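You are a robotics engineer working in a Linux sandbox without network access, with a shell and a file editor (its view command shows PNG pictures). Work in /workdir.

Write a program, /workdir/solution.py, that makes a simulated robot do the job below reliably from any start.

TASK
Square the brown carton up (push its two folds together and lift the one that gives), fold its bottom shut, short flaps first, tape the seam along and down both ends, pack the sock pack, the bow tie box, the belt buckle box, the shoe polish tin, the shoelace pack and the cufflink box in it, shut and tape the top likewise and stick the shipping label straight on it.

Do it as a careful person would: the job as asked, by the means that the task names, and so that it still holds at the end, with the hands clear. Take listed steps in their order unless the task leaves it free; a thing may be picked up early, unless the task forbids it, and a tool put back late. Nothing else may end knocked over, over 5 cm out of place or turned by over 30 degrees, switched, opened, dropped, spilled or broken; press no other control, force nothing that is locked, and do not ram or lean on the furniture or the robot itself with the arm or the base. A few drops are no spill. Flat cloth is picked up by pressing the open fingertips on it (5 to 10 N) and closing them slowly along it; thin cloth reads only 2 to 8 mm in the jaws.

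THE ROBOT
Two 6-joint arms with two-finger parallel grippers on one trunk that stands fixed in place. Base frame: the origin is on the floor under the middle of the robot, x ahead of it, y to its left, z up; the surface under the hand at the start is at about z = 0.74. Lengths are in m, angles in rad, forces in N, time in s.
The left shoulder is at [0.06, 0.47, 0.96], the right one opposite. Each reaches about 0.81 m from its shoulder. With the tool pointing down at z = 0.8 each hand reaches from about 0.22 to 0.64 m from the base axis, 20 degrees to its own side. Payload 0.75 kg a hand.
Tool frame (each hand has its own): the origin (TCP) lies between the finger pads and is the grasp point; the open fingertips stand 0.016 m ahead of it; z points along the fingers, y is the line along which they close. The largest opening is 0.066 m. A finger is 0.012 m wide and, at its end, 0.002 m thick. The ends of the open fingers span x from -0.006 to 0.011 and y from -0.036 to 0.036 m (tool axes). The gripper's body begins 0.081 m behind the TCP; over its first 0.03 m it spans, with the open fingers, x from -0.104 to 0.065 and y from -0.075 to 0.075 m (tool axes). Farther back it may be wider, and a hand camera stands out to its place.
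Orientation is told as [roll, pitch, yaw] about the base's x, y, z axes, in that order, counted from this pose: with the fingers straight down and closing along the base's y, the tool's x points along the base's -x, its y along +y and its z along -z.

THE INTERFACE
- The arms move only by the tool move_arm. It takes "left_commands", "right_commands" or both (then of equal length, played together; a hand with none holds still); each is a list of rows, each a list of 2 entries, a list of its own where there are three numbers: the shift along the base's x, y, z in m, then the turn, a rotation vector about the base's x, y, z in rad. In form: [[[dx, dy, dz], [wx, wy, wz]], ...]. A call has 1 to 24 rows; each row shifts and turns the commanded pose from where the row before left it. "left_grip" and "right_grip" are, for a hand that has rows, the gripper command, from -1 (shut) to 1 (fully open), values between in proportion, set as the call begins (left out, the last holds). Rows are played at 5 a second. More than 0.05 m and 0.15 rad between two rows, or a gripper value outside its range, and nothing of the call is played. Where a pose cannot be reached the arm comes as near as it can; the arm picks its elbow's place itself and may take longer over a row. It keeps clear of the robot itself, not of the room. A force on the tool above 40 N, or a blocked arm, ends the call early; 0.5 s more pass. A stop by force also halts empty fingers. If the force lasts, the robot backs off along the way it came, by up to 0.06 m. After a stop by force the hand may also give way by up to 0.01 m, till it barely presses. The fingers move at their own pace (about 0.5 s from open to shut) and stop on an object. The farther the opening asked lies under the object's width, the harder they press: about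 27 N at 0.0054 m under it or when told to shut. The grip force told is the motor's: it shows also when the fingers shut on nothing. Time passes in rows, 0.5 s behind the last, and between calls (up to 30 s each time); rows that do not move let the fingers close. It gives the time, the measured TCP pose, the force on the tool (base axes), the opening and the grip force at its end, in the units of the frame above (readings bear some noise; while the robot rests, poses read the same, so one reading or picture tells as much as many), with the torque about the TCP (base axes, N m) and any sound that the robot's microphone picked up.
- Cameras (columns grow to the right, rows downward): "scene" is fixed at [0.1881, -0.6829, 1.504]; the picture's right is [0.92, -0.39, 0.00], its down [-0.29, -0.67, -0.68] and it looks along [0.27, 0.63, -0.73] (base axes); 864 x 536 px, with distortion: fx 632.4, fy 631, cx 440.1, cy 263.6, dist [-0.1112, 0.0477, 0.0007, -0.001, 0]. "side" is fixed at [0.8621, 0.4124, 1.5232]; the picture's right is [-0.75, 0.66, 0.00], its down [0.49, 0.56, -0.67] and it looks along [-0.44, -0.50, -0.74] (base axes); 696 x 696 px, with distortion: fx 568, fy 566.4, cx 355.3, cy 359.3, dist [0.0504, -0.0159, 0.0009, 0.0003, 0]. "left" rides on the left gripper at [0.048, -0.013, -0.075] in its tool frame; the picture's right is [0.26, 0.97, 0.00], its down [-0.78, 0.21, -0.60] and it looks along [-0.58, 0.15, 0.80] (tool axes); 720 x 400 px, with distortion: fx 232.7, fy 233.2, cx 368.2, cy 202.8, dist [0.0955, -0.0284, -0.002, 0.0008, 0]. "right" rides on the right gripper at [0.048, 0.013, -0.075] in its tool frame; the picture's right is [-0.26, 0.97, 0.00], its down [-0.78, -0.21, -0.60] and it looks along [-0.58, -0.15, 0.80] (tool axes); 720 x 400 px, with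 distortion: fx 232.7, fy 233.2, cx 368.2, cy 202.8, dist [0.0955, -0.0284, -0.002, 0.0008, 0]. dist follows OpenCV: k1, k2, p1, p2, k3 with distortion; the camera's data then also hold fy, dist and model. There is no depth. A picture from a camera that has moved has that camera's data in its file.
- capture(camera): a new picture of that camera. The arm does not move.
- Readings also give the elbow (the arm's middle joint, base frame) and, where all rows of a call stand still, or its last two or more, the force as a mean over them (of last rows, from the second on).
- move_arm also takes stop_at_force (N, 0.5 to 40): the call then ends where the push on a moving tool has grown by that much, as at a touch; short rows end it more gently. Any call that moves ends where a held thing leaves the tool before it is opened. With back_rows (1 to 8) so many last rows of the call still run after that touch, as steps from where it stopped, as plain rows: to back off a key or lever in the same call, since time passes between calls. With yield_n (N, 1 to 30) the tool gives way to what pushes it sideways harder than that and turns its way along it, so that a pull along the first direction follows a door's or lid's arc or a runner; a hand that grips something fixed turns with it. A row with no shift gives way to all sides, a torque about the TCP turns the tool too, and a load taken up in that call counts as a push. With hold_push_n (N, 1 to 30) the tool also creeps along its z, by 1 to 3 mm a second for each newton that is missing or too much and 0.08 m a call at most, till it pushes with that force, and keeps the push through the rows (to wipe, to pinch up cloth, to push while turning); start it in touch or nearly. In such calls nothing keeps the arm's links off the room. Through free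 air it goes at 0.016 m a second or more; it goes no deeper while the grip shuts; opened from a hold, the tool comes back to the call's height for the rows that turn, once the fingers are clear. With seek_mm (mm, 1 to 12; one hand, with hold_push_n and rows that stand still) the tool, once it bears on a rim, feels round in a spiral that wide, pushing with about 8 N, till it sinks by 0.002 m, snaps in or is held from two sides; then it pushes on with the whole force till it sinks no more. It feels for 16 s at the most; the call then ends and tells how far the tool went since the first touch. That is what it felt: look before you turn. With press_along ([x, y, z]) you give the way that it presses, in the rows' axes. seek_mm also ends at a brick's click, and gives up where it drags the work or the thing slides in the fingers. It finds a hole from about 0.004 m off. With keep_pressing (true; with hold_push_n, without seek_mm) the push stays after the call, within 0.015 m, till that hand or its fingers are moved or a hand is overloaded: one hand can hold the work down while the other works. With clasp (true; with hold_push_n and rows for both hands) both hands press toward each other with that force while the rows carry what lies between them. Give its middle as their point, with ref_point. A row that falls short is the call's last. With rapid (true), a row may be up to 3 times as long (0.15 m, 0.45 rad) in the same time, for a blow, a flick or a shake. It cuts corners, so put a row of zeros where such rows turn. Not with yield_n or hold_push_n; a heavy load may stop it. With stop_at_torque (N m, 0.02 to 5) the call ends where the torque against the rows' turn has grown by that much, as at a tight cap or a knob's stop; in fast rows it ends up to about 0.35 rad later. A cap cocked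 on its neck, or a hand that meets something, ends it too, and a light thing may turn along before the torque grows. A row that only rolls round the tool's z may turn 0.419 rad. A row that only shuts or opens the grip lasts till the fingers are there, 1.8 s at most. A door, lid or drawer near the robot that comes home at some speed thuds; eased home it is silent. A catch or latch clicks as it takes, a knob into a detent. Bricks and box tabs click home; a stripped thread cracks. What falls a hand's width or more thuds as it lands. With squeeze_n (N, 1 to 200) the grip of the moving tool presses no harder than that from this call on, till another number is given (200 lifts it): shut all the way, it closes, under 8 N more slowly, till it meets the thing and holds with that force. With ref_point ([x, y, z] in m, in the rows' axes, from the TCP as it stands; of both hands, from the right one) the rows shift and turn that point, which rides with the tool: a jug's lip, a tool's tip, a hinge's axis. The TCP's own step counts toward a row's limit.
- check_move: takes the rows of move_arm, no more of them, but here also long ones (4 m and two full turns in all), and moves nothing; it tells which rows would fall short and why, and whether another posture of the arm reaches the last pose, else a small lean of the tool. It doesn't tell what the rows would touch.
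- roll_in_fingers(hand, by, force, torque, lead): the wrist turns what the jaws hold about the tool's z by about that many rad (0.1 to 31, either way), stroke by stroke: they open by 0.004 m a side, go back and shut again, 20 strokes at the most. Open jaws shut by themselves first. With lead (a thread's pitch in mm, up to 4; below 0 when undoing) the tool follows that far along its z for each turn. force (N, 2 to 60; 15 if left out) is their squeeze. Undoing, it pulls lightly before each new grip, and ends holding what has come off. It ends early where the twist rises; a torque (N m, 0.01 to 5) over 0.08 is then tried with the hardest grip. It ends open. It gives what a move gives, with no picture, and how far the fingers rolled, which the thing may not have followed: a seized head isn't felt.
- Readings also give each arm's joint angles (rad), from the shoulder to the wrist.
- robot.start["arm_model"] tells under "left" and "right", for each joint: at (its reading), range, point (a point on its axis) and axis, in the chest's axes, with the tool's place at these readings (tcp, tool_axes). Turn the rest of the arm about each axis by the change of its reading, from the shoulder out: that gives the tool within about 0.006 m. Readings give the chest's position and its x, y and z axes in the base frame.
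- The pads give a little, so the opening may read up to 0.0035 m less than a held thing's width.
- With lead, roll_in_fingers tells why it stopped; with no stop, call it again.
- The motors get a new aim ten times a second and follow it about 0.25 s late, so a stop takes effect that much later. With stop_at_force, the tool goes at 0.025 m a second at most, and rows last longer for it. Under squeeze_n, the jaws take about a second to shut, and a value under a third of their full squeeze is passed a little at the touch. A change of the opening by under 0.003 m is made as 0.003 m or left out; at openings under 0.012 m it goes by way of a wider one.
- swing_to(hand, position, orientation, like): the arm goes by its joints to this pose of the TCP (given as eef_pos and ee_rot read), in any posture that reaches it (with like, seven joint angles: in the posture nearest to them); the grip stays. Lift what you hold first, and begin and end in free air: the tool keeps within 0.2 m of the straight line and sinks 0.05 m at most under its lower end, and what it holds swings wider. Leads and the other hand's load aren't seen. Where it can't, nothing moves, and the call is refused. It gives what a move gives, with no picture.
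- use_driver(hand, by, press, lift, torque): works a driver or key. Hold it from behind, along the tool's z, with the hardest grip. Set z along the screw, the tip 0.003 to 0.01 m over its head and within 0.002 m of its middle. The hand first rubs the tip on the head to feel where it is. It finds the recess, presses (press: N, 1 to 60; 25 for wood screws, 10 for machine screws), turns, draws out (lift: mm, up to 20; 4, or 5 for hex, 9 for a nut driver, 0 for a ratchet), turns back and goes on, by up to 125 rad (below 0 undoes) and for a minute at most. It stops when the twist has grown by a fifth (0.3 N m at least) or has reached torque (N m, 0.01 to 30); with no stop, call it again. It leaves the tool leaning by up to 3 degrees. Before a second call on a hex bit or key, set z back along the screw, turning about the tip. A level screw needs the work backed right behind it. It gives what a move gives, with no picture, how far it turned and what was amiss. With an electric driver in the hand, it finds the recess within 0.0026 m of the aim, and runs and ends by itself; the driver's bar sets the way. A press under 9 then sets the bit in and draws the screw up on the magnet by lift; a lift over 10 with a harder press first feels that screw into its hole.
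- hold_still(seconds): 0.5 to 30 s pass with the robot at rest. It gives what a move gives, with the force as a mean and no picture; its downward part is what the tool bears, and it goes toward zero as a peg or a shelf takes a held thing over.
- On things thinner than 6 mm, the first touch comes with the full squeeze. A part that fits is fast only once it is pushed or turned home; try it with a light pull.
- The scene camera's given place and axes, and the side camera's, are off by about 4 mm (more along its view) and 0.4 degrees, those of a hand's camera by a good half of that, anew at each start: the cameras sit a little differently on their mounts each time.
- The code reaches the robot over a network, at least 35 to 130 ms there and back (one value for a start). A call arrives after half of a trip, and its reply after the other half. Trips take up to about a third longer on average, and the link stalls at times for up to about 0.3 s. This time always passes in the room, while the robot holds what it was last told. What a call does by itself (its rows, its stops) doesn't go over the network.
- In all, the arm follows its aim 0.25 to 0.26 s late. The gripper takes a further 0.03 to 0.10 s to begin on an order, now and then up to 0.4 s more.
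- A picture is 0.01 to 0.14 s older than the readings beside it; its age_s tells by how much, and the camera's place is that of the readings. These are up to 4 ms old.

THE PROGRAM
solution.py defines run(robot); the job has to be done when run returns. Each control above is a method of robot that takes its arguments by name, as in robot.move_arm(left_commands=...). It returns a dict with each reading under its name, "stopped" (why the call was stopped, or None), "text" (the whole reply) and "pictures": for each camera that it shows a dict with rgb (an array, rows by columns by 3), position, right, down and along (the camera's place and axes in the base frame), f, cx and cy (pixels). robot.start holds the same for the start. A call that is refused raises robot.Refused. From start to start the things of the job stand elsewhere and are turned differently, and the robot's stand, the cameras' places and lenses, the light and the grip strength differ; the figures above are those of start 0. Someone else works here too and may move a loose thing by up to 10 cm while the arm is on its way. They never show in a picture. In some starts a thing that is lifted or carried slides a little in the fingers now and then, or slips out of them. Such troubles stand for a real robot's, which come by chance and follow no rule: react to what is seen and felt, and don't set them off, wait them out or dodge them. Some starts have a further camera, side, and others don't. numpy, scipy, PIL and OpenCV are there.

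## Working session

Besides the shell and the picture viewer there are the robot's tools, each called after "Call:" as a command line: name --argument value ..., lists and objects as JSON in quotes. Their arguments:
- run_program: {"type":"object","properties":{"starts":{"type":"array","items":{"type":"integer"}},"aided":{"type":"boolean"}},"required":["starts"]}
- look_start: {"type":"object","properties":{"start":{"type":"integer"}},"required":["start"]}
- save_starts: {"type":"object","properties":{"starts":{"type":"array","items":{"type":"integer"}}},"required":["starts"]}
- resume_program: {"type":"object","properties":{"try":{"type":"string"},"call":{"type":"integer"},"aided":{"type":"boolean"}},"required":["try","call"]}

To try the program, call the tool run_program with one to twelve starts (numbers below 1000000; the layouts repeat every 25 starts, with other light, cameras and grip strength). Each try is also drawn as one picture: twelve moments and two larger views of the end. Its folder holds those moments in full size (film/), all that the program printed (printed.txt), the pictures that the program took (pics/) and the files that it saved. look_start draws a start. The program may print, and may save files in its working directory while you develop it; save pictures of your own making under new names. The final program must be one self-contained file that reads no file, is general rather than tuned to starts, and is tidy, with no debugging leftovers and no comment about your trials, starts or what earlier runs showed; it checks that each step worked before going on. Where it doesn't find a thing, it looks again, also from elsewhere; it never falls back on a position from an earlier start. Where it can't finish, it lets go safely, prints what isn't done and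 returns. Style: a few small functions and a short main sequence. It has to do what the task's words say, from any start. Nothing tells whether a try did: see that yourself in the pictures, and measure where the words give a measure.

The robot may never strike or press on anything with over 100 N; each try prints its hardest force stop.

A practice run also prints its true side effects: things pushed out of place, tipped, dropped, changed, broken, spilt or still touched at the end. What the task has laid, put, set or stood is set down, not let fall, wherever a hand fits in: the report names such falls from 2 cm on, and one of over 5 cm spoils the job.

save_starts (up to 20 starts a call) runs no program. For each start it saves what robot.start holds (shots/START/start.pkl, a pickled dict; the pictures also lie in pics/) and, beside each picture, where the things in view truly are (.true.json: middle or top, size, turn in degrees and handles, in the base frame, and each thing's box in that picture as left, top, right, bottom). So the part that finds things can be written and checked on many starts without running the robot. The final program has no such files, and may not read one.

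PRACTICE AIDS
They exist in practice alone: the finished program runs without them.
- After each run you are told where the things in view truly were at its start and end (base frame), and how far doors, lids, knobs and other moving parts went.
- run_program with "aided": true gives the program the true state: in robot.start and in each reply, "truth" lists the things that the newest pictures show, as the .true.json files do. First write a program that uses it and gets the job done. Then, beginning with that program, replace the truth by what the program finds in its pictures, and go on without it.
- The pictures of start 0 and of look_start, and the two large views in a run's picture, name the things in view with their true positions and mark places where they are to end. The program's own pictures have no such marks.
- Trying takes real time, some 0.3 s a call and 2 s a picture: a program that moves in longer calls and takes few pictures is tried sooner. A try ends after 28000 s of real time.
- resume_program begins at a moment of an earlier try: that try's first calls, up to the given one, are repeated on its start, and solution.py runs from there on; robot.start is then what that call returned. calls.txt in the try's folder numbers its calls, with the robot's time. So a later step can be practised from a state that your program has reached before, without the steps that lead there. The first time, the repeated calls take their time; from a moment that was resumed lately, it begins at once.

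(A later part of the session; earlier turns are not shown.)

```bash
cd /workdir && cat src/j_tape.py && cat src/k_label.py
```

```text
SECTION='Taping'
ROLLER=0.011; END=LONG/2+BOARD; TAIL=0.053; PIVOT=0.33
class Seat:
    """How the gun sits in the right hand: turned about the line of the jaws, and slid along and across its handle.
    Points of the held gun are given from the middle of its roller."""
    def __init__(s,arm,slip=(0,0,0)):
        s.slip=np.array(slip); s.grip=np.array([-0.188+slip[1],0.034,-0.003+slip[2]]); s.M=ry(-rad(37)-slip[0])@DOWN@rz(np.pi); s.arm=arm
    def hand(s,p,G): return p+G@s.grip,G@s.M
    def in_tool(s,points): return (points-s.grip)@s.M
    def load(s):
        """Tell the arm what it now holds, and how much room that takes as it turns in the jaws."""
        spheres=np.array([[0,0,0,.03],[-.103,.059,0,.06],[-.045,.025,0,.035],[-.24,.034,0,.016],[-.285,.034,0,.016]])
        s.arm.held=np.vstack([np.column_stack([Seat(s.arm,(turn,0,0)).in_tool(spheres[:,:3]),spheres[:,3]]) for turn in (0,PIVOT/2,PIVOT)]); s.arm.lever=s.in_tool(np.zeros(3)); s.arm.load=s.in_tool(np.array([-0.11,0.045,0])),3.0; return s
    def over(s,box,along,height,lean):
        """Hand pose that puts the roller there in the seam's plane, with the handle leant forward by some degrees."""
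        return s.hand(*box.at(np.array([0,along,height+BOARD/2]),rx(-rad(lean))@np.column_stack([-Z,-Y,-X])))
def measure_seat(rig):
    """See how the gun hangs, with the left hand's camera looking at it along the seam."""
    views=[rig.shoot('scene'),rig.shoot('left')]; p,M=rig.at(rig.right)
    web=np.vstack([drum(Gun.roller,ROLLER+0.001,0.024),drum([0.04,-0.035,0.029],0.001,0.024)])
    def model(slip):
        seat=Seat(rig.right,slip); placed=[p+seat.in_tool(points-Gun.roller)@M.T for points in (Gun.handle,Gun.roll,web)]; return [(BLUE,placed[:1]),(CARD,placed[1:])]
    slip,_=match(views,model,[(turn,0,0.004) for turn in np.arange(-0.2,0.6,0.1)],[0.05,0.003,0.003])
    if agreement(views[1:],model(slip))[1]<0.3 or rig.width(rig.right)<0.012: raise Trouble('the tape gun has slipped from the hand')
    return Seat(rig.right,slip).load()
def gun_way(arm,gun,place,heights):
    """Poses that hold the lying gun by its handle, nose up above the table, and the joints for the first of them."""
    p,K=gun.frame(place); p,M=Seat(arm).hand(p+K@gun.roller,K)
    for turn in rad([0,4,-4,7,-7,10,-10,14,-14]):
        way=[(p+Z*height,rz(turn)@rv(-4.5*max(height,0)*K@Y)@M) for height in heights]
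        try: return way,posture(arm,way,lambda path:np.abs(path[:,[3,5]]).max()<2.92 and path[:,4].min()>0.16)
        except Unreachable: continue
    raise Unreachable('the tape gun is out of reach')
def take_gun(job):
    rig=job.rig; right=rig.right; gun=job.gun
    for _ in range(4):
        travel(rig,right,gun_way(right,gun,gun.place,(0.06,0,0.08))[1],job.around(),0.6)
        if job.look_for(gun,right)>0.015: continue
        way,q=gun_way(right,gun,gun.place,(0.06,0,0.08)); travel(rig,right,q,job.around())
        gun.home=gun.place if gun.home is None else gun.home; rig.go(0.01,right=way[1]); rig.settle(right)
        if 0.015<rig.grip(right,-1)<0.026 and Seat(right).load() and rig.go(0.012,right=way[2]) and rig.width(right)>0.015: return
        right.let_go(); rig.grip(right,0.6); rig.go(right=way[0])
    raise Trouble('the tape gun could not be picked up')
def lay_gun(job):
    """Lay the held gun where it was first taken from; tells whether it lies there."""
    rig=job.rig; right=rig.right; gun=job.gun
    way,q=gun_way(right,gun,gun.home,(0.09,0.004,-0.002,0.06)); Seat(right).load(); travel(rig,right,q,job.around(gun))
    if rig.width(right)>0.012: rig.go(0.012,right=way[1]); right.let_go(); rig.go(0.01,right=way[2])
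    right.let_go(); rig.grip(right,0.6); rig.go(right=way[3]); gun.place=gun.home; job.look_for(gun,right)
    return norm(gun.place[:2]-gun.home[:2])<0.03 and abs(wrap(gun.place[2]-gun.home[2]))<rad(15)
def put_gun(job):
    """Put the gun back, fetching it again if it has slipped away. The job goes on without it if it cannot be had."""
    try:
        for _ in range(3):
            if not len(job.rig.right.held): take_gun(job)
            if lay_gun(job): return
    except Trouble:
        if len(job.rig.right.held): raise
    print('The tape gun is not back in its place.')
def hold_pose(box,astride,height=0):
    """The left hand's pose that holds the long flaps down: astride the seam near its end, or beside the tape."""
    point,M=([0,0.08,0],tool([0,-1,-1],X)) if astride else ([0.045,0,0],attitude(170,-0.45,-0.35))
    return box.at(*poke(point+Z*(height+BOARD/2),Z,M))
def hold_down(job,astride):
    """Press the long flaps down with the left hand; tells whether they have come flat."""
    rig=job.rig; left=rig.left; box=job.box; top=0.075 if astride else 0.04; flat=hold_pose(box,astride)
    travel(rig,left,[hold_pose(box,astride,top),flat],job.around(job.gun),1 if astride else -1)
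    rig.servo(left=[(hold_pose(box,astride,height),-Z*astride*np.interp(height,[0,0.04,0.055],[13,7,0])) for height in np.arange(top-0.02,0,-0.015)])
    for force in (17,20,23) if astride else (9,):
        rig.servo(left=[(flat,-Z*force,Z)]*2)
        if left.give[2]<0.002: break
    box.flaps[::2]=90; return left.give[2]<0.006
def brace(rig,force):
    """Have the holding hand also push sideways, against the roller."""
    rig.left.push=force+Z*rig.left.push[2]; return rig.go(left=rig.left.pose())
def lift_hold(job): lift_off(job.rig,job.rig.left); job.park(job.rig.left)
def feel_wall(rig,at,ahead,reach,steps,width):
    """Reach on towards the far end wall, by some steps at the most, until it has pried the jaws to a width; returns the reach."""
    for _ in range(steps):
        if rig.width(rig.right)>=width: break
        reach+=0.004
        if not rig.servo(right=[(at(reach,-TAIL,-8),np.interp(reach+END,[-0.012,0],[0,4])*ahead)]): break
    return reach
def roll_up(rig,at,ahead):
    """Press the roller on the far end wall and roll up it, reaching further while no tape is heard to come off the roll, and
    go on over the first half of the seam. A weak grip has to be pried further for that."""
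    right=rig.right; shut=rig.width(right); pry=np.interp(rig.reply['right_grip_force'],[17,20,26],[0.0022,0.0015,0.0005]); brace(rig,-2*ahead); rig.heard=''
    touch=feel_wall(rig,at,ahead,-END-0.02,14,shut+0.00025); reach=feel_wall(rig,at,ahead,touch,3,shut+pry)
    for _ in range(3):
        for height in np.linspace(-TAIL,-0.013,6)[1:]:
            rips=rig.heard.count('rip')
            if not rig.servo(right=[(at(reach,height,-8),4*ahead)]): return False
            spare=shut+pry+0.001-rig.width(right); reach+=0.0015*(rig.heard.count('rip')==rips and spare>0)-0.003*(spare<-0.0005)
        if rig.heard.count('rip')>1: break
        rig.servo(right=[(at(reach,height,-8),4*ahead) for height in (-0.033,-TAIL)])
    else: return False
    steps=[(np.interp(height,[-0.01,0.007],[reach,touch+0.005]),height,np.interp(height,[0,0.012],[4,0])) for height in (-0.006,0.001,0.009,0.019)]
    if not rig.servo(right=[(at(along,height,-8),force*ahead) for along,height,force in steps]): return False
    right.relax(); rig.steer(right=[at(touch+0.011,0.019,-8)]*2); right.relax()
    return rig.servo(right=[(at(along,ROLLER,np.interp(along,[-0.12,0],[-8,0])),-6*Z,Z) for along in np.r_[touch+0.011,np.linspace(touch+0.011,0.03,9)]])
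def roll_off(rig,at):
    """Roll out over the near edge until the roller has sunk beside the end wall; returns where it will meet that wall."""
    right=rig.right; right.bias=np.zeros(6)
    if not rig.servo(right=[(at(END+0.002,ROLLER,63),-3*Z),(at(END+0.012,0.008,63),NO_PUSH)]): return None
    for along in END+np.arange(0.017,0.05,0.007):
        if not rig.steer(right=[at(along,-0.004,63)]): return None
        (p,M),(p_now,M_now)=right.pose(),rig.at(right); right.bias=np.zeros(6)
        if (p_now-p+(M_now-M)@right.lever)[2]<0.007: return along-0.006
def roll_down(job,at,ahead):
    """Roll along the rest of the seam while the holding hand changes its place, and down the near end wall, where the
    roller sinks as the jaws are pried."""
    rig=job.rig; right=rig.right; lift_hold(job); shut=rig.width(right)
    if not rig.servo(right=[(at(along,ROLLER,np.interp(along,[0.04,0.115],[0,63])),-5*Z,Z) for along in np.linspace(0.045,END-0.008,6)]): return False
    hold_down(job,False); wall=roll_off(rig,at)
    if wall is None: return False
    brace(rig,4*ahead)
    for height in (-0.004,-0.006,*np.linspace(-0.015,-TAIL,6)):
        if not rig.servo(right=[(at(wall,height,63),-6*ahead,ahead)]): return False
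        if height-17*(rig.width(right)-shut)<0.001-TAIL: break
    right.relax(); rig.go(0.012,right=raised(right,at(wall+0.029,height,63),0)); return True
def tape_way(seat,box):
    """The hand's poses at the ends and the corners of a strip."""
    return [seat.over(box,*where) for where in ((-END-0.03,-0.02,-8),(-END-0.03,-TAIL,-8),(-END,0.019,-8),(0,ROLLER,0),(END+0.017,0,63),(END+ROLLER,-TAIL,63))]
def can_tape(arm,box):
    """Whether the arm reaches all along a strip, even if the gun turns in the jaws as far as it can."""
    with contextlib.suppress(Unreachable): return posture(arm,tape_way(Seat(arm,(PIVOT,0,0)),box)) is not None
def lay_tape(job):
    """Roll one strip up the far end wall, along the seam and down the near end wall, and snap it off there."""
    rig=job.rig; right=rig.right; box=job.box; K=rz(box.place[2]); seat=Seat(right)
    def at(*where): return seat.over(box,*where)
    travel(rig,right,[at(-END-0.03,0.03,-8),*tape_way(seat,box)],job.around(job.gun))
    if not rig.left.in_step: raise Trouble('the hold on the flaps was lost')
    seat=measure_seat(rig)
    if not right.can_track(tape_way(seat,box)): raise Unreachable('the seam is out of reach')
    rig.steer(right=[at(-END-0.03,-0.02,-8),at(-END-0.03,-TAIL,-8),at(-END-0.02,-TAIL,-8)]); right.widest=rig.width(right)+0.005
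    laid=roll_up(rig,at,K@Y) and roll_down(job,at,K@Y); right.widest=1; brace(rig,NO_PUSH)
    if not laid: lift_off(rig,right)
    p,M=right.pose(); rig.go(right=(p+K@[-0.085,0.01,0.085],M)); lift_hold(job)
def shows_tape(view,point,across,normal):
    """Whether a spot of a face is redder than the card on both its sides, as tape is even where it gleams."""
    spots=point+np.outer([-0.052,0,0.052],across)
    if not view.sees(spots).all() or unit(view.position-point)@normal<0.15: return False
    patch=np.mgrid[-0.006:0.007:0.002,-0.004:0.005:0.002].reshape(2,-1).T@[across,np.cross(across,normal)]
    red,green,blue=np.log([[view.sample(channel,middle+patch).mean() for middle in spots] for channel in cv2.split(view.rgb+np.float32(2))]); brighter=red[1]-red[::2]
    on_card=(red-blue)[::2]>0.2+np.log(view.grey[0]/view.grey[2]); redder=(brighter-green[1]+green[::2]+np.minimum(brighter,0.1)>0.1)|(brighter-blue[1]+blue[::2]>0.5)
    return (on_card&redder).all()
def tape_gaps(box,views):
    """At how many points of the seam, and of the end walls below it, no view shows tape."""
    K=rz(box.place[2]); line=[(along,BOARD/2,Z) for along in np.linspace(-0.11,0.11,12)]+[(end*END,-depth,end*Y) for end in (-1,1) for depth in (0.012,0.031,0.046)]
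    return sum(not any(shows_tape(view,box.at(np.array([0,along,height]))[0],K@X,K@normal) for view in views) for along,height,normal in line)
def taped(job):
    rig=job.rig; box=job.box; job.look_at_box(2,50); views=[rig.shoot('scene')]
    for arm,along,stands in ((rig.left,END,[(0.17,0,0.17,0)]),(rig.right,-END,[(0.05,-0.19,0.13,0)]),(rig.right,-0.03,SPYING),(rig.left,0.03,SPYING),(rig.right,-END,[(0.08,-0.17,0.19,0)])):
        views+=look(rig,arm,box.at(np.array([0,along,-0.01]))[0],stands,job.around()); job.park(arm)
        if not tape_gaps(box,views): return True
    return False
def tape(job):
    for _ in range(2):
        bring_back(job,lambda box:can_tape(job.rig.right,box))
        if hold_down(job,True) and not job.box_moved():
            take_gun(job)
            if not job.rig.left.in_step: lift_off(job.rig,job.rig.left); hold_down(job,True)
            lay_tape(job); put_gun(job)
        else: lift_hold(job)
        if taped(job): return
    raise Trouble('the tape does not cover the seam and both ends')
SECTION='The label'
PINCH=0.014; BESIDE=0.042
def label_grasp(label,spin,flip,pitch,back=0,lift=0):
    """A hand's pose at the label's free end, or some way back from it."""
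    p,K=label.frame(); M=K@ry(pitch)@rz(spin)@tool(X,flip*Z); return p+K@[PINCH-label.size[0]/2-back,0,label.height+lift]-M@TIP,M
def label_lay(box,spin,flip,slope,back=0):
    """That hand's pose while the label's far end rests in its place beside the seam and the label has that slope."""
    free=(Label.size[0]-PINCH)*0.985; M=rz(-np.pi/2)@ry(rad(31)/np.cos(spin)**0.5)@rz(spin)@tool(X,flip*Z)
    tip=np.array([BESIDE,free*np.cos(rad(slope))-Label.size[0]/2+back,BOARD/2+0.003+free*np.sin(rad(slope))+0.3*back]); return box.at(tip-M@TIP,M)
def label_way(label,grip):
    """On to the label, and back and up with it."""
    return [label_grasp(label,*grip,*step) for step in ((0.04,0),(0.02,0),(0,0),(0.01,0.002),(0.04,0.012),(0.07,0.06),(0.08,0.12))]
def plan_label(job):
    """The arm and the grasp (spin, flip, pitch) that have the most room to take the label and can lay it; the left arm if it can."""
    stacked=stack(job.around(job.label)); grips=[(spin,flip,pitch) for spin in rad(np.arange(-60,61,15)) for flip in (1,-1) for pitch in rad([18,28,38])]
    for arm in job.rig.arms.values():
        def merit(grip): return min(room_for(arm,pose,stacked,-0.3) for pose in label_way(job.label,grip)[::2])-0.01*abs(grip[0])-0.01*grip[2]
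        for grip in sorted(grips,key=merit,reverse=True):
            if merit(grip)<-0.015: break
            with contextlib.suppress(Unreachable):
                posture(arm,label_way(job.label,grip)); posture(arm,[label_lay(job.box,*grip[:2],slope) for slope in (42,7)]); return arm,grip
    raise Trouble('there is no room to take the label')
def take_label(job):
    """Draw the label off its feeder; returns the arm that holds it, and the spin and the flip of the grasp."""
    rig=job.rig; label=job.label; job.park(); job.look_for(label,rig.left,True)
    arm,grip=plan_label(job); way=label_way(label,grip); job.park(rig.other(arm)); travel(rig,arm,way,job.around(),-0.3)
    rig.settle(arm); rig.steer(**{arm.name:way[1:3]}); rig.settle(arm); rig.grip(arm,-1); rig.go(0.01,**{arm.name:way[3:]})
    arm.held=np.array([[0,0,0.05,0.045],[0,-0.02*grip[1],0.09,0.045]]); return arm,grip[:2]
def dab_pose(box,arm,x,y,height=0):
    return box.at(*poke(np.array([BESIDE+x,y,BOARD/2+height]),Z,attitude(0,0.55,0.15) if arm.name=='right' else attitude(170,-0.45,-0.3)))
def dab(job,arm,x,y):
    """Press the fingertips on the label at a point given from its middle."""
    rig=job.rig; arm.push=NO_PUSH; rig.go(**{arm.name:up(arm.pose(),0.012)}); rig.steer(**{arm.name:[dab_pose(job.box,arm,x,y,0.01)]})
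    arm.push=-7*Z; rig.go(**{arm.name:[dab_pose(job.box,arm,x,y)]*3})
def lay_label(job,arm,grip):
    """Lower the label on to the carton from its far end, pin it there with the other hand, let go and dab it down all over."""
    rig=job.rig; other=rig.other(arm); box=job.box
    for _ in range(2):
        way=[label_lay(box,*grip,slope) for slope in (42,32,22,12,7)]; travel(rig,arm,[up(way[0],0.03)]+way,job.around(job.label))
        if not job.box_moved(): break
    rig.settle(arm); rig.steer(**{arm.name:way}); arm.let_go()
    travel(rig,other,[dab_pose(box,other,0,*where) for where in ((-0.045,0.04),(-0.045,0),(0.05,0))],job.around(job.label),-1); dab(job,other,0,-0.045); dab(job,other,0,-0.02)
    off=label_lay(box,*grip,7,0.06); rig.grip(arm,-0.75); arm.relax(); rig.go(0.005,**{arm.name:[off,up(off,0.04)]}); job.park(arm)
    for y in np.linspace(-0.046,0.046,5):
        for x in (-0.024,0,0.024): dab(job,other,x,y)
    other.relax(); rig.go(**{other.name:up(other.pose(),0.05)})
def label_skew(job):
    """By how many degrees the label on the carton is off the line of the seam, or None if it does not show there."""
    rig=job.rig; job.look_at_box(1,1); box=job.box; views=look(rig,rig.right,box.at(X*BESIDE)[0],SPYING,job.around()); job.park()
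    def model(x): return [(LIGHT,[corners((*box.at(np.array([x[0],x[1],BOARD/2]),rz(x[2])),np.r_[Label.size[::-1]/2,0]))])]
    (across,along,skew),share=match(views+[rig.shoot('scene')],model,[(BESIDE,0,0)],[0.005,0.005,0.05])
    return np.degrees(abs(skew)) if share>0.5 and np.hypot(across-BESIDE,along)<0.04 else None
def stick_label(job):
    for _ in range(3):
        if job.label.skew is None: bring_back(job); lay_label(job,*take_label(job)); job.label.skew=label_skew(job)
    if job.label.skew is None: raise Trouble('the label does not show on the carton')
    if job.label.skew>5: raise Trouble(f'the label sits {job.label.skew:.0f} degrees askew')
```

```bash
cd /workdir && cat src/b_arm.py && cat src/f_survey.py && cat src/z_main.py
```

```text
SECTION='The arms'
SIDE={'left':-1,'right':1}; UPPER_ARM=np.array([0.05955,0,0.3]); FOREARM=0.3; WRIST=0.1997; FLANGE=np.array([[0,0,1.],[0,1,0],[-1,0,0]])
LOW=np.array([-3.054,-1.815,0.035,-3.054,-1.833,-3.054]); HIGH=np.array([3.054,1.222,3.107,3.054,2.199,3.054])
PARK=np.array([-1.3,-0.6,2.35,0,0.7,0])
NOTE='How far each joint trails its aim through friction (rad) and gives under load (rad per N m).'
FRICTION=np.array([5.,13,10,5,3,7])*0.001; GIVE=np.array([12.5,6,4,13,7,20])*0.001; MOST_BIAS=GIVE*[5,6,4,1.5,2,0.5]
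def shoulder(hand): return np.array([0.06,-0.47*SIDE[hand],0.96])
def chain(hand,q):
    """The tool's pose, and a point on each joint's axis with that axis."""
    side=SIDE[hand]; base=shoulder(hand); A=rz(side*q[0]); B=A@ry(q[1]); C=B@ry(q[2]-np.pi/2); D=C@rx(side*q[3]); E=D@ry(q[4]); F=E@rx(side*q[5])
    elbow=base+B@UPPER_ARM; wrist=elbow+C[:,0]*FOREARM; axes=[side*A[:,2],A[:,1],B[:,1],side*C[:,0],D[:,1],side*E[:,0]]
    return wrist+F[:,0]*WRIST,F@FLANGE,np.array([base,base,elbow,wrist,wrist,wrist]),np.array(axes)
def inverse(hand,p,M,near):
    """The joints for a tool pose, with the wrist flipped the way that is nearer to `near`."""
    side=SIDE[hand]; wrist=p-M[:,2]*WRIST-shoulder(hand); upper=norm(UPPER_ARM); far=np.clip(norm(wrist),0.01,upper+FOREARM-0.0001)
    crook=np.arctan2(UPPER_ARM[0],UPPER_ARM[2]); inner=np.arccos(np.clip((upper**2+far**2-FOREARM**2)/(2*upper*far),-1,1))
    yaw=np.arctan2(wrist[1],wrist[0]); lift=np.arctan2(norm(wrist[:2]),wrist[2])-inner-crook
    elbow=np.pi-np.arccos((upper**2+FOREARM**2-far**2)/(2*upper*FOREARM))+crook
    W=(rz(yaw)@ry(lift+elbow-np.pi/2)).T@M@FLANGE.T; bend=np.arccos(np.clip(W[0,0],-1,1))
    both=[np.array([side*yaw,lift,elbow,side*np.arctan2(k*W[1,0],-k*W[2,0]),k*bend,side*np.arctan2(k*W[0,1],k*W[0,2])]) for k in (1,-1)]
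    return min(both,key=lambda q:np.abs(q-near).sum())
def told_pose(reply,hand): return np.array(reply[hand+'_eef_pos']),Rotation.from_euler('xyz',reply[hand+'_ee_rot']).as_matrix()@DOWN
class Arm:
    """One soft arm: where it is meant to be (q), how it is off (errors), and what it holds and pushes with."""
    def __init__(s,name,reply):
        s.name=name; s.errors=np.zeros(18); s.grip=1; s.halt(reply); s.let_go()
    def read(s,reply): return inverse(s.name,*told_pose(reply,s.name),np.delete(reply[s.name+'_joint angles'],2))
    def halt(s,reply):
        """Take up from wherever the arm has been stopped."""
        s.q=s.read(reply); s.sent=told_pose(reply,s.name); s.in_step=False; s.way=np.zeros(6); s.pushed=NO_PUSH; s.relax()
    def relax(s): s.push=NO_PUSH; s.give=np.zeros(3); s.bias=np.zeros(6)
    def let_go(s): s.held=np.zeros((0,4)); s.lever=np.zeros(3); s.load=np.zeros(3),0; s.widest=1
    def pose(s,q=None,errors=None):
        """The tool's true pose; the errors are the joints' offsets and the shoulder's shift and turn."""
        errors=s.errors if errors is None else errors; p,M=chain(s.name,(s.q if q is None else q)+errors[:6])[:2]; base=shoulder(s.name); B=rv(errors[9:12])
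        return base+B@(p-base)+errors[6:9],B@M
    def solve(s,pose,near):
        base=shoulder(s.name); B=rv(s.errors[9:12]).T
        q=inverse(s.name,base+B@(pose[0]-s.errors[6:9]-base),B@pose[1],near+s.errors[:6])-s.errors[:6]
        if (q<LOW+0.03).any() or (q>HIGH-0.03).any() or q[2]<0.5: raise Unreachable(f'the {s.name} hand cannot reach {pose[0].round(2)}')
        return q
    def follow(s,pose,last):
        """Joints for a pose close by; where the wrist is straight they give up a little of its turn."""
        try:
            q=s.solve(pose,last)
            if np.abs(q-last).max()<0.3: return q
        except Unreachable:
            if abs(last[4])>0.3: raise
        q=last
        for _ in range(7):
            p,M=s.pose(q); points,axes=chain(s.name,q+s.errors[:6])[2:]; miss=pose[0]-p; twist=turn_of(pose[1]@M.T)
            J=np.vstack([np.cross(axes,p-points).T*1000,axes.T*60,np.eye(6)*3])
            q=np.clip(q+np.linalg.lstsq(J,np.r_[miss*1000,twist*60,(last-q)*3],rcond=None)[0],LOW+0.03,HIGH-0.03)
        if norm(miss)>0.002 or norm(twist)>0.06: raise Unreachable(f'the {s.name} hand cannot pass {pose[0].round(2)}')
        return q
    def track(s,poses,step=0.03,q=None):
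        """Joints along straight lines through the poses."""
        q=s.q if q is None else q; path=[]
        for (p,M),goal in zip([s.pose(q)]+poses,poses):
            shift=goal[0]-p; turn=turn_of(goal[1]@M.T); n=int(max(norm(shift)/step,norm(turn)/0.1))+1
            for k in range(1,n+1): q=s.follow((p+shift*k/n,rv(turn*k/n)@M),q); path.append(q)
        return path
    def can_track(s,poses):
        try: return bool(s.track(poses))
        except Unreachable: return False
    def sweep(s,goal): return list(np.linspace(s.q,goal,int(np.abs(goal-s.q).max()/0.1)+2)[1:])
    def aim(s,q,part=1):
        """The pose to command so that the arm comes to q in spite of friction, weight and its push."""
        s.way=np.clip(s.way+(q-s.q)/0.002,-1,1); s.q=q; p,M,points,axes=chain(s.name,q); force=s.pushed*(1-part)+s.push*part
        if part==1: s.pushed=s.push
        def torque(at,force): return np.cross(axes,p+M@at-points)@force
        lead=torque(-0.1*Z,Z)*[0,0.055,0,0.16,0.12,0]+GIVE*(torque(s.load[0],Z*s.load[1])+torque(s.lever,force))
        return chain(s.name,np.clip(q+FRICTION*s.way+s.bias+lead,LOW+0.005,HIGH-0.005))[:2]
class Rig:
    """The robot with both its arms. Moves take each hand's way under that hand's name."""
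    def __init__(s,robot):
        s.robot=robot; s.reply=robot.start; s.arms={hand:Arm(hand,s.reply) for hand in SIDE}; s.left,s.right=s.arms.values(); s.scene_errors=np.zeros(6); s.heard=''
        s.greys={name:table_grey(s.reply['pictures'][name]['rgb']) for name in ('scene',*SIDE)}
    def call(s,name,**arguments):
        s.reply=getattr(s.robot,name)(**arguments); s.heard+=s.reply['text'].partition('heard:')[2].partition('\n')[0]
        if 'left the tool' in s.reply['text']: s.left.halt(s.reply); s.right.halt(s.reply)
        return s.reply
    def other(s,arm): return s.left if arm is s.right else s.right
    def at(s,arm): return arm.pose(arm.read(s.reply))
    def width(s,arm): return s.reply[arm.name+'_width']
    def wait(s,seconds): s.call('hold_still',seconds=seconds)
    def play(s,**paths):
        """Go through lists of joints; tells whether nothing stopped the arms."""
        n=max(map(len,paths.values())); rows={hand:[] for hand in paths}
        for k in range(n):
            steps={}
            for hand,path in paths.items():
                arm=s.arms[hand]; p,M=arm.aim(path[min(k,len(path)-1)],(k+1)/n); steps[hand]=np.array([p-arm.sent[0],turn_of(M@arm.sent[1].T)]); arm.sent=p,M
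            parts=int(max((norm(step)/[0.049,0.148]).max() for step in steps.values()))+1
            for hand,step in steps.items(): rows[hand]+=[(step/parts).tolist()]*parts
        for k in range(0,len(rows[hand]),24):
            reply=s.call('move_arm',**{hand+'_commands':rows[hand][k:k+24] for hand in paths},**{hand+'_grip':s.arms[hand].grip for hand in paths})
            if reply['stopped'] or 'out of reach' in reply['text']:
                for hand in paths: s.arms[hand].halt(reply)
                return False
        return True
    def grip(s,arm,grip):
        """Move the fingers and return their opening."""
        arm.grip=grip; s.play(**{arm.name:[arm.q]*5}); return s.width(arm)
    def go(s,step=0.015,**ways):
        """Go straight to a pose, or through a list of poses."""
        return s.play(**{hand:s.arms[hand].track(way if isinstance(way,list) else [way],step) for hand,way in ways.items()})
    def settle(s,*arms,within=0.002):
        """Make up for what the resting arms are off."""
        for _ in range(3):
            todo={}
            for arm in arms:
                lag=arm.q-arm.read(s.reply); (p,M),(p_now,M_now)=arm.pose(),s.at(arm); big=np.abs(lag)>0.0015
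                if norm(p-p_now)>within or norm(turn_of(M@M_now.T))>5*within:
                    arm.bias+=np.clip(lag,-0.03,0.03)*big; arm.way=np.where(big&(arm.way*lag<0),0.7*np.sign(lag),arm.way); todo[arm.name]=[arm.q]
            if not todo or not s.play(**todo): return
    def servo(s,**ways):
        """Go through lists of steps (pose, push, normal), a call each, making up for what the soft joints have lagged.
        Where a normal is given the hand keeps its push along it and finds its own place.
        Tells whether all went through, with no stop and no jaws pried open."""
        for steps in zip(*ways.values()):
            steps={s.arms[hand]:step for hand,step in zip(ways,steps)}
            for arm,step in steps.items(): arm.push=step[1]
            if not s.go(0.012,**{arm.name:(step[0][0]+arm.give,step[0][1]) for arm,step in steps.items()}): return False
            for arm,((p,M),_,*normals) in steps.items():
                p_now,M_now=s.at(arm)
                for normal in normals:
                    arm.give=np.clip(arm.give+normal*(normal@(p_now-p-arm.give+(M_now-M)@arm.lever)),-0.02,0.02); arm.q=arm.follow((p+arm.give,M),arm.q)
                lag=arm.q-arm.read(s.reply); arm.bias=np.clip(arm.bias+0.7*lag*(np.abs(lag)>0.0015),-MOST_BIAS,MOST_BIAS)
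                if s.width(arm)>arm.widest: return False
        return True
    def steer(s,**ways):
        """Servo through poses in free air."""
        return s.servo(**{hand:[(pose,NO_PUSH) for pose in way] for hand,way in ways.items()})
    def swing(s,arm,q):
        """Let the robot itself take an arm to these joints, which also brings the commanded pose back in step."""
        before=arm.q; p,M=arm.aim(q); angles=Rotation.from_matrix(M@DOWN.T).as_euler('xyz')
        try: reply=s.call('swing_to',hand=arm.name,position=p.tolist(),orientation=angles.tolist(),like=np.insert(q,2,0).tolist())
        except s.robot.Refused: arm.q=before; return s.play(**{arm.name:arm.sweep(q)})
        arm.sent=p,M; arm.in_step=True
        if reply['stopped']: arm.halt(reply)
        return arm.in_step
    def slew(s,arm,goal):
        """Straight move of the joints; rows cannot pass a straight wrist, so that stretch is swung."""
        path=arm.sweep(goal); least=0.12 if min(arm.q[4],goal[4])>0.12 else 0.3
        while path:
            bent=[abs(q[4])>least for q in path]
            if bent[0] and abs(arm.q[4])>least and arm.in_step: n=(bent+[False]).index(False); fine=s.play(**{arm.name:path[:n]})
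            else: n=min((bent+[True]).index(True)+1,len(path),10); fine=s.swing(arm,path[n-1])
            if not fine: return False
            if np.abs(arm.read(s.reply)-arm.q).max()>0.5 and abs(arm.q[4])>0.12: arm.halt(s.reply); return False
            path=path[n:]
        return True
    def shoot(s,name): return View(s,name,s.robot.capture(camera=name)['pictures'][name])
SECTION='Finding one\'s bearings'
ARM_SIGMA=np.array([.015,.015,.015,.05,.05,.04]+[.008]*6+[.002]*3+[.004]*3); SCENE_SIGMA=np.array([.005]*3+[.006]*3)
ALL_ROUND=[(0.10,0,0.33,0),(0.12,0.1,0.28,1.3),(0.22,0.12,0.24,0.3),(0.26,0,0.22,0),(0.22,-0.12,0.24,-0.3),(0.12,-0.1,0.28,-1.3),(0,0,0.27,-2.2)]
SPYING=[(0.04,0.06,0.32,0),(0.06,-0.06,0.32,1.2)]
GRID=np.moveaxis(np.mgrid[0.2:0.699:0.005,-0.7:0.699:0.005,TABLE+0.002:TABLE+0.1:0.02],0,-1)
class Job:
    """The robot and what it knows about the table."""
    def __init__(s,robot):
        s.rig=Rig(robot); s.box=None; s.gun=None; s.label=None; s.goods=[]; s.packed=[]; s.shaken=False; s.carried=None; s.clutter=[]
    def around(s,*but):
        """Everything on the table as solids, but for some things."""
        things=[thing for thing in (s.gun,s.label,*s.goods) if thing and thing.place is not None and thing not in but]
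        return s.clutter+[solid for thing in things for solid in thing.solids()]+(s.box.boards() if s.box and s.box not in but else [])
    def large(s,but):
        """The solids that may hide a thing or be taken for it."""
        return s.box.boards()+[solid for thing in (s.gun,s.label) if thing.place is not None and thing is not but for solid in thing.solids()]
    def look_at_box(s,corner_range=4,flap_range=10,hands=SIDE,or_else=()):
        """Find the carton again, if need be from more sides, as it is thought to be or else in one of some other states."""
        target=spot(s.box.place,s.box.rim()*0.7 if s.box.upright else 0.08*np.sin(s.box.corner)); views=[]; boxes=[s.box,*or_else]
        for stands,least in (([(0.27,0.12,0.25,0),(0.27,-0.12,0.25,0)],0.5),([(0.18,0,0.33,0),(0.35,0,0.2,0)],0.33)):
            for hand in hands: views+=look(s.rig,s.rig.arms[hand],target,stands,s.around()); s.park(s.rig.arms[hand])
            views.append(s.rig.shoot('scene')); scores=[box.find(views,corner_range,flap_range,least) for box in boxes]
            if any(scores): s.box=boxes[np.argmax(scores)]; return
            corner_range*=3; flap_range*=2
        raise Trouble('the carton does not look as it should')
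    def box_moved(s):
        """Whether the carton, seen from where the hands are, has been moved since it was last looked at; notes its new place."""
        box=copy.deepcopy(s.box); views=[s.rig.shoot(name) for name in ('scene',*SIDE)]
        moved=(box.find(views,0.1,0.1) or box.find(views[:1],0.1,0.1)) and norm((box.place-s.box.place)*[1,1,0.15])>0.014
        if moved: s.box.place=box.place
        return moved
    def check_box(s):
        if s.box_moved(): raise Trouble('the carton has been moved')
    def look_for(s,thing,arm,from_above=False):
        """Find a thing again from where the hand is, and failing that from further places; tells how far it has moved."""
        before=thing.place; views=look(s.rig,arm,thing.top(),SPYING,s.around()) if from_above else [s.rig.shoot(arm.name)]; views.append(s.rig.shoot('scene'))
        for k,shift in enumerate(((0,0),(0,0.15),(0,-0.15),(-0.1,0),(0.1,0),(0,0.3),(0,-0.3),(0,0))):
            if thing.find(views,s.large(thing),s.edge,0.14 if k<2 else 1): return norm(thing.place[:2]-before[:2])
            views+=look(s.rig,arm,spot(before[:2]+shift),SPYING,s.around())
        raise Trouble(f'the {thing.name} is lost')
    def park(s,*arms):
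        for arm in arms or s.rig.arms.values(): travel(s.rig,arm,PARK,s.around())
def find_flat(views):
    """The flat carton's rough place."""
    def parts(x): return [(CARD,[corners((spot(x,0.005),rz(x[2]),[TALL/2+FLAP,(LONG+SHORT)/2,0.001]))])]
    guesses=[(*xy,heading) for view in views for xy in view.blobs(CARD,0,0.02,0.2) for heading in rad([-60,-30,0,30,60,90])]
    place,share=match(views,parts,guesses,[0.02,0.02,0.1])
    if share<0.5: return None
    return Carton([*place[:2],wrap(place[2],np.pi)],corner=FLAT)
def calibrate(rig,box,views):
    """Find the errors of both arms and of the cameras, and the flat carton's place, from its outline in all the views."""
    share_of={'left':slice(3,21),'right':slice(21,39),'scene':slice(39,45)}
    def model(x): return box.boards(np.r_[x[:3],FLAT,np.zeros(4)]),[view.correct(x[share_of[view.name]]) for view in views]
    x,share=fit_outline(np.r_[box.place,np.zeros(42)],np.r_[0.02,0.02,0.05,ARM_SIGMA,ARM_SIGMA,SCENE_SIGMA],model,(35,20,8,4,3))
    if share>0.6: box.place=x[:3]; rig.left.errors,rig.right.errors,rig.scene_errors=(x[part] for part in share_of.values())
    return share>0.6
def get_bearings(job):
    rig=job.rig; views=[rig.shoot(name) for name in ('scene',*SIDE)]; job.park()
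    for attempt in range(3):
        views+=[rig.shoot('scene')]; box=find_flat(views); middle=spot(box.place if box else (0.45,0.15-0.3*attempt)); views=[]
        for arm in (rig.right,rig.left): views+=look(rig,arm,middle,ALL_ROUND,[]); job.park(arm)
        views+=[rig.shoot('scene')]
        if box and calibrate(rig,box,views): job.box=box; return views
    raise Trouble('the flat carton was not found')
def look_over(job):
    rig=job.rig; views=[]
    for arm,targets in ((rig.right,[(0.5,-0.55)]),(rig.left,[(0.38,0),(0.58,0.05),(0.58,0.25),(0.38,0.2),(0.38,0.4),(0.58,0.45)])):
        for target in targets: views+=look(rig,arm,spot(target),SPYING,job.around())
        job.park(arm)
    return views
def survey(job):
    views=get_bearings(job); views+=look_over(job); take_stock(job,views)
def take_stock(job,views):
    heights=carve(views); job.edge=GRID[np.argmax((heights[:,40:-40]==0).mean(1)>0.3),0,0,0]; job.gun,job.label,job.goods=Gun(),Label(),shopping_list()
    for thing in (job.gun,job.label,*job.goods):
        if not thing.find(views,job.large(thing),job.edge): raise Trouble(f'the {thing.name} was not found')
    map_clutter(job,heights)
def carve(views):
    """For each spot of the grid, the height up to which no two views show the bare table through it."""
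    points=GRID.reshape(-1,3); votes=0
    for view in views:
        _,saturation,value=view.hsv(); votes+=view.sees(points)&(view.sample(((saturation<0.13)&(value>0.6)).astype(np.float32),points)>0.9)
    return 0.02*np.cumprod(votes.reshape(GRID.shape[:3])<2,axis=2).sum(2)
def map_clutter(job,heights):
    """Whatever else stands on the table, as blocks."""
    floor=GRID[:,:,0].reshape(-1,3); job.clutter=[]; heights[GRID[:,:,0,0]<job.edge+0.01]=0
    spheres=np.column_stack([floor,np.full(len(floor),0.014)])
    for middle,M,half in job.around(): heights[gaps(spheres,stack([(spot(middle),M,half)])).reshape(heights.shape)<0]=0
    tiles=(heights*ndimage.binary_opening(heights>0,np.ones((2,2)))).reshape(50,2,140,2).max((1,3))
    while tiles.any():
        i,j=np.argwhere(tiles)[0]; height=tiles[i,j]; wide=np.argmin(np.append(tiles[i,j:]==height,False)); deep=np.argmin(np.append((tiles[i:,j:j+wide]==height).all(1),False))
        low=np.array([0.1975+0.01*i,-0.7025+0.01*j,TABLE]); job.clutter.append(block(low,low+[0.01*deep,0.01*wide,height])); tiles[i:i+deep,j:j+wide]=0
SECTION='The job'
STEPS=[('find the things',survey),('square the carton',square),('stand it bottom up',stand_up),('spread the bottom flaps',set_up),('fold the bottom shut',shut_flaps),('tape the bottom',tape),
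       ('lay it down',lay_down),('stand it top up',stand_up),('spread the top flaps',set_up),('pack the goods',pack),('fold the top shut',shut_flaps),('tape the top',tape),
       ('stick the label on',stick_label)]
def withdraw(job):
    """Lift the hands, put back whatever they hold, and take them away from the table."""
    rig=job.rig
    for arm in rig.arms.values():
        if rig.width(arm)<0.012: arm.let_go(); rig.grip(arm,max(arm.grip,-0.5))
        lift_off(rig,arm)
    if job.carried: put_back(job)
    job.park(rig.left)
    if len(rig.right.held): put_gun(job)
    job.park(rig.right)
def do(job,step):
    """Do a step; if it meets trouble, take the hands away, look afresh and try it again."""
    for _ in range(3):
        try: return step(job)
        except (Trouble,job.rig.robot.Refused):
            withdraw(job)
            if job.box: job.look_at_box(10,30)
    step(job)
def run(robot):
    job=Job(robot)
    for done,(_,step) in enumerate(STEPS):
        try: do(job,step)
        except Exception as trouble: print(f'Stopped because {trouble}. Not done:',', '.join(name for name,_ in STEPS[done:])); break
    with contextlib.suppress(Trouble,robot.Refused): withdraw(job)
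```

```bash
cd /workdir && cat dev/lib.py && cat mk && cat /tmp/l227b.py && cat dev/pm.py && ls runs/102_start231 runs/102_start231/pics | head -40; sed -n 395,470p runs/101_start231/calls.txt | cut -c1-200
```

```text
import glob,os,json,pickle,sys
os.makedirs('/tmp/off',exist_ok=True); os.chdir('/tmp/off')
for f in sorted(glob.glob('/workdir/src/*.py')): exec(compile(open(f).read(),f,'exec'))
RESUME=None; SNAP=''; exec(open('/workdir/dev/h.py').read()); os.chdir('/workdir')
class Start:
    class Refused(Exception): pass
    def __init__(s,k): s.start=pickle.load(open(f'/workdir/shots/{k}/start.pkl','rb'))
def truth0(k):
    T={}
    for f in glob.glob(f'/workdir/shots/{k}/pics/*.true.json'):
        for t in json.load(open(f))['things']: T[t['name']]=t
    return T
def shots(run):
    """[(call,name,reply,picture,truth)] of a run"""
    d=sorted(glob.glob(f'/workdir/runs/{run}*'))[-1]; out=[]; f=open(d+'/shots.pkl','rb'); pics={}
    for p in sorted(glob.glob(d+'/pics/*.png')): pics.setdefault(p.split('_')[-1][:-4],[]).append(p)
    while True:
        try: out.append(pickle.load(f))
        except EOFError: break
    cache=d+'/sums.pkl'
    if os.path.exists(cache): sums=pickle.load(open(cache,'rb'))
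    else:
        sums={(n,int(cv2.imread(p)[::7,::7].sum())):p for n in pics for p in pics[n]}; pickle.dump(sums,open(cache,'wb'))
    for s in out: s[3]['file']=sums.get((s[1],s[4]))
    out=[s for s in out if s[3]['file']]
    return out
def view_of(rig,s):
    rig.reply=s[2]; rgb=cv2.imread(s[3]['file'])[:,:,::-1].copy(); assert int(rgb[::7,::7].sum())==s[4],s[3]['file']; v=View(rig,s[1],dict(s[3],rgb=rgb)); v.rgb=rgb; v.call=s[0]; return v
def sketch(v,hulls,im=None,col=(0,255,0)):
    im=(255*(v.rgb[:,:,::-1]/255.)**0.8).astype(np.uint8).copy() if im is None else im
    for P in hulls:
        if ((P-v.position)@v.axes[:,2]).min()>0.01: cv2.polylines(im,[cv2.convexHull((np.clip(v.project(P),-2000,2000)*16).astype(np.int32))],True,col,1,cv2.LINE_AA,4)
    return im
def montage(ims,cols,w=480,name='m'):
    h=int(w*ims[0].shape[0]/ims[0].shape[1]); ims=[cv2.resize(i if i.ndim==3 else cv2.cvtColor(i,cv2.COLOR_GRAY2BGR),(w,h),interpolation=cv2.INTER_AREA) for i in ims]
    while len(ims)%cols: ims.append(ims[0]*0)
    cv2.imwrite(f'/workdir/v/{name}.png',np.vstack([np.hstack(ims[i:i+cols]) for i in range(0,len(ims),cols)]))
def plan_view(job,extra=(),res=0.0016):
    im=np.full((int(0.56/res),int(1.4/res),3),255,np.uint8); px=lambda P:np.column_stack([(0.7-P[:,1])/res,(0.74-P[:,0])/res]).astype(np.int32)
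    for b in job.clutter: g=int(230-(b[0][2]+b[2][2]-TABLE)*2000); cv2.fillConvexPoly(im,cv2.convexHull(px(corners(b))),(g,g,g))
    for b in job.around()[len(job.clutter):]: cv2.polylines(im,[cv2.convexHull(px(corners(b)))],True,(0,0,255),1)
    for b in extra: cv2.polylines(im,[cv2.convexHull(px(corners(b)))],True,(255,0,0),1)
    cv2.polylines(im,[px(np.array([[job.edge,-1,0],[job.edge,1,0]]))],False,(0,160,0),1); return im
def pics_of(run):
    """shots-like entries rebuilt from the pics folder of a run of the final build"""
    d=sorted(glob.glob(f'/workdir/runs/{run}*'))[-1]; st=Start(0).start; mount={}
    for h in SIDE:
        c=st['pictures'][h]; p,M=told_pose(st,h); mount[h]=(np.array(c['position'])-p)@M,M.T@tool(c['along'],np.array(c['down']))
    out=[]
    for f in sorted(glob.glob(d+'/pics/*.png'),key=lambda f:int(os.path.basename(f).split('_')[0])):
        n,name=os.path.basename(f)[:-4].split('_'); c=json.load(open(f[:-4]+'.json')); c['file']=f; r={}
        if name in SIDE:
            M=tool(c['along'],np.array(c['down']))@mount[name][1].T; p=np.array(c['position'])-M@mount[name][0]
            r={name+'_eef_pos':p,name+'_ee_rot':Rotation.from_matrix(M@DOWN.T).as_euler('xyz'),name+'_joint angles':np.insert(inverse(name,p,M,WRISTS[0]),2,0)}
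        if name!='side': out.append((int(n),name,r,c,None,[]))
    return out
def pic_view(rig,s):
    rig.reply=s[2]; rgb=cv2.imread(s[3]['file'])[:,:,::-1].copy(); v=View(rig,s[1],dict(s[3],rgb=rgb)); v.call=s[0]; return v
def job_from_pics(run):
    S=pics_of(run); job=Job(Start(0)); rig=job.rig; sc=[k for k,s in enumerate(S) if s[1]=='scene']
    first=[k for k in sc if S[k][0]>3][0]; last=sc[sc.index(first)+1]
    box=find_flat([pic_view(rig,s) for s in S[:first+1]]); calibrate(rig,box,[pic_view(rig,s) for s in S[first+1:last+1]]); job.box=box; return job,S
#!/bin/bash
# mk [STOP] [RUN STEP]: dev build; EXP=file appends an experiment
cd /workdir; R=None; [ -n "$2" ] && R="('$2',$3)"
{ cat src/*.py; echo "RESUME=$R; STOP=${1:-99}; SNAP='$SNAP'"; cat dev/h.py $EXP; } > solution.py; python3 -m py_compile solution.py
exec(open('/workdir/dev/lib.py').read())
S=pics_of('101_start227'); job=Job(Start(0)); rig=job.rig; job.gun,job.label=Gun(),Label()
rig.left.errors,rig.right.errors,rig.scene_errors,job.label.place,job.gun.place,job.clutter,job.edge=pickle.load(open('/tmp/j227.pkl','rb'))
job.goods=[]; job.box=Carton([0.392,-0.056,rad(56)],True,True); job.box.flaps[:]=90; ims=[]
for calls in ((1139,1141,1142),(1162,1164,1165),(1183,1185,1186)):
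    V=[pic_view(rig,s) for s in S if s[0] in calls]; ok=job.label.find(V,job.large(job.label),job.edge,0.14); print(calls,ok,SHARE[0],job.label.place,deg(job.label.place[2]),[np.round(agreement([v],job.label.painted(job.label.place)),2) for v in V])
    ims+=[sketch(v,map(corners,job.label.solids())) for v in V]
    try: arm,grip=plan_label(job); print(arm.name,deg(grip[0]),grip[1],deg(grip[2]),[round(1000*room_for(arm,p,stack(job.around(job.label)),-0.3)) for p in label_way(job.label,grip)])
    except Trouble as e: print(e)
montage(ims,3)
"""pm RUN A B cam cols w [x0 y0 x1 y1]: montage of a run's pictures"""
import sys,glob,os,cv2,numpy as np
run,a,b,cam,cols,w=sys.argv[1],int(sys.argv[2]),int(sys.argv[3]),sys.argv[4],int(sys.argv[5]),int(sys.argv[6]); crop=list(map(int,sys.argv[7:11]))
d=sorted(glob.glob(f'/workdir/runs/{run}*'))[-1]; ims=[]
for f in sorted(glob.glob(d+'/pics/*.png'),key=lambda f:int(os.path.basename(f).split('_')[0])):
    n,name=os.path.basename(f)[:-4].split('_')
    if a<=int(n)<=b and name in cam.split(','):
        im=cv2.imread(f)
        if crop: im=im[crop[1]:crop[3],crop[0]:crop[2]]
        h=ims[0].shape[0] if ims else int(w*im.shape[0]/im.shape[1]); im=cv2.resize((255*(im/255.)**0.8).astype(np.uint8),(w,h),interpolation=cv2.INTER_AREA); cv2.putText(im,n+name[0],(4,16),0,0.55,(0,255,255),2); ims.append(im)
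while len(ims)%cols: ims.append(ims[0]*0)
cv2.imwrite('/workdir/v/m.png',np.vstack([np.hstack(ims[i:i+cols]) for i in range(0,len(ims),cols)])); print(len(ims))
runs/102_start231:
calls.txt
film
film.png
pics
printed.txt
solution.py

runs/102_start231/pics:
499_scene.json
499_scene.png
500_left.json
500_left.png
501_right.json
501_right.png
395 837.0 s move_arm
396 837.2 s capture
397 837.4 s capture
398 838.9 s move_arm
399 841.0 s move_arm
400 842.9 s move_arm
401 844.9 s move_arm
402 849.9 s move_arm
403 855.3 s move_arm
404 860.0 s move_arm
405 861.4 s move_arm
406 861.6 s capture
407 861.8 s capture
408 863.5 s move_arm
409 864.6 s move_arm
410 865.5 s move_arm
411 867.0 s move_arm
412 867.8 s move_arm
413 868.7 s move_arm
414 869.6 s move_arm
415 870.5 s move_arm
416 871.4 s move_arm
417 872.2 s move_arm
418 873.1 s move_arm
419 874.0 s move_arm
420 874.9 s move_arm
421 875.7 s move_arm
422 876.6 s move_arm
423 877.6 s move_arm
424 878.5 s move_arm
425 879.3 s move_arm
426 880.2 s move_arm
427 881.1 s move_arm
428 881.9 s move_arm
429 882.8 s move_arm
430 883.6 s move_arm
431 884.5 s move_arm
432 885.4 s move_arm
433 886.4 s move_arm
434 887.4 s move_arm
435 888.6 s move_arm
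436 889.5 s move_arm
437 890.3 s move_arm
438 891.3 s move_arm
439 892.2 s move_arm
440 893.2 s move_arm
441 894.3 s move_arm
442 895.2 s move_arm
443 896.0 s move_arm
444 897.0 s move_arm
445 897.9 s move_arm
446 899.0 s move_arm
447 900.0 s move_arm
448 901.0 s move_arm
449 901.9 s move_arm
450 903.6 s move_arm
451 906.0 s move_arm
452 907.9 s move_arm
453 909.0 s swing_to
454 914.4 s move_arm
455 916.1 s move_arm
456 917.8 s swing_to
457 923.3 s move_arm
458 924.9 s move_arm
459 927.2 s move_arm
460 928.9 s move_arm
461 930.2 s move_arm
462 930.4 s capture
463 930.6 s capture
464 935.1 s move_arm
465 940.6 s move_arm
466 940.7 s capture
467 944.2 s move_arm
468 944.4 s capture
469 949.5 s move_arm
470 949.6 s capture
```

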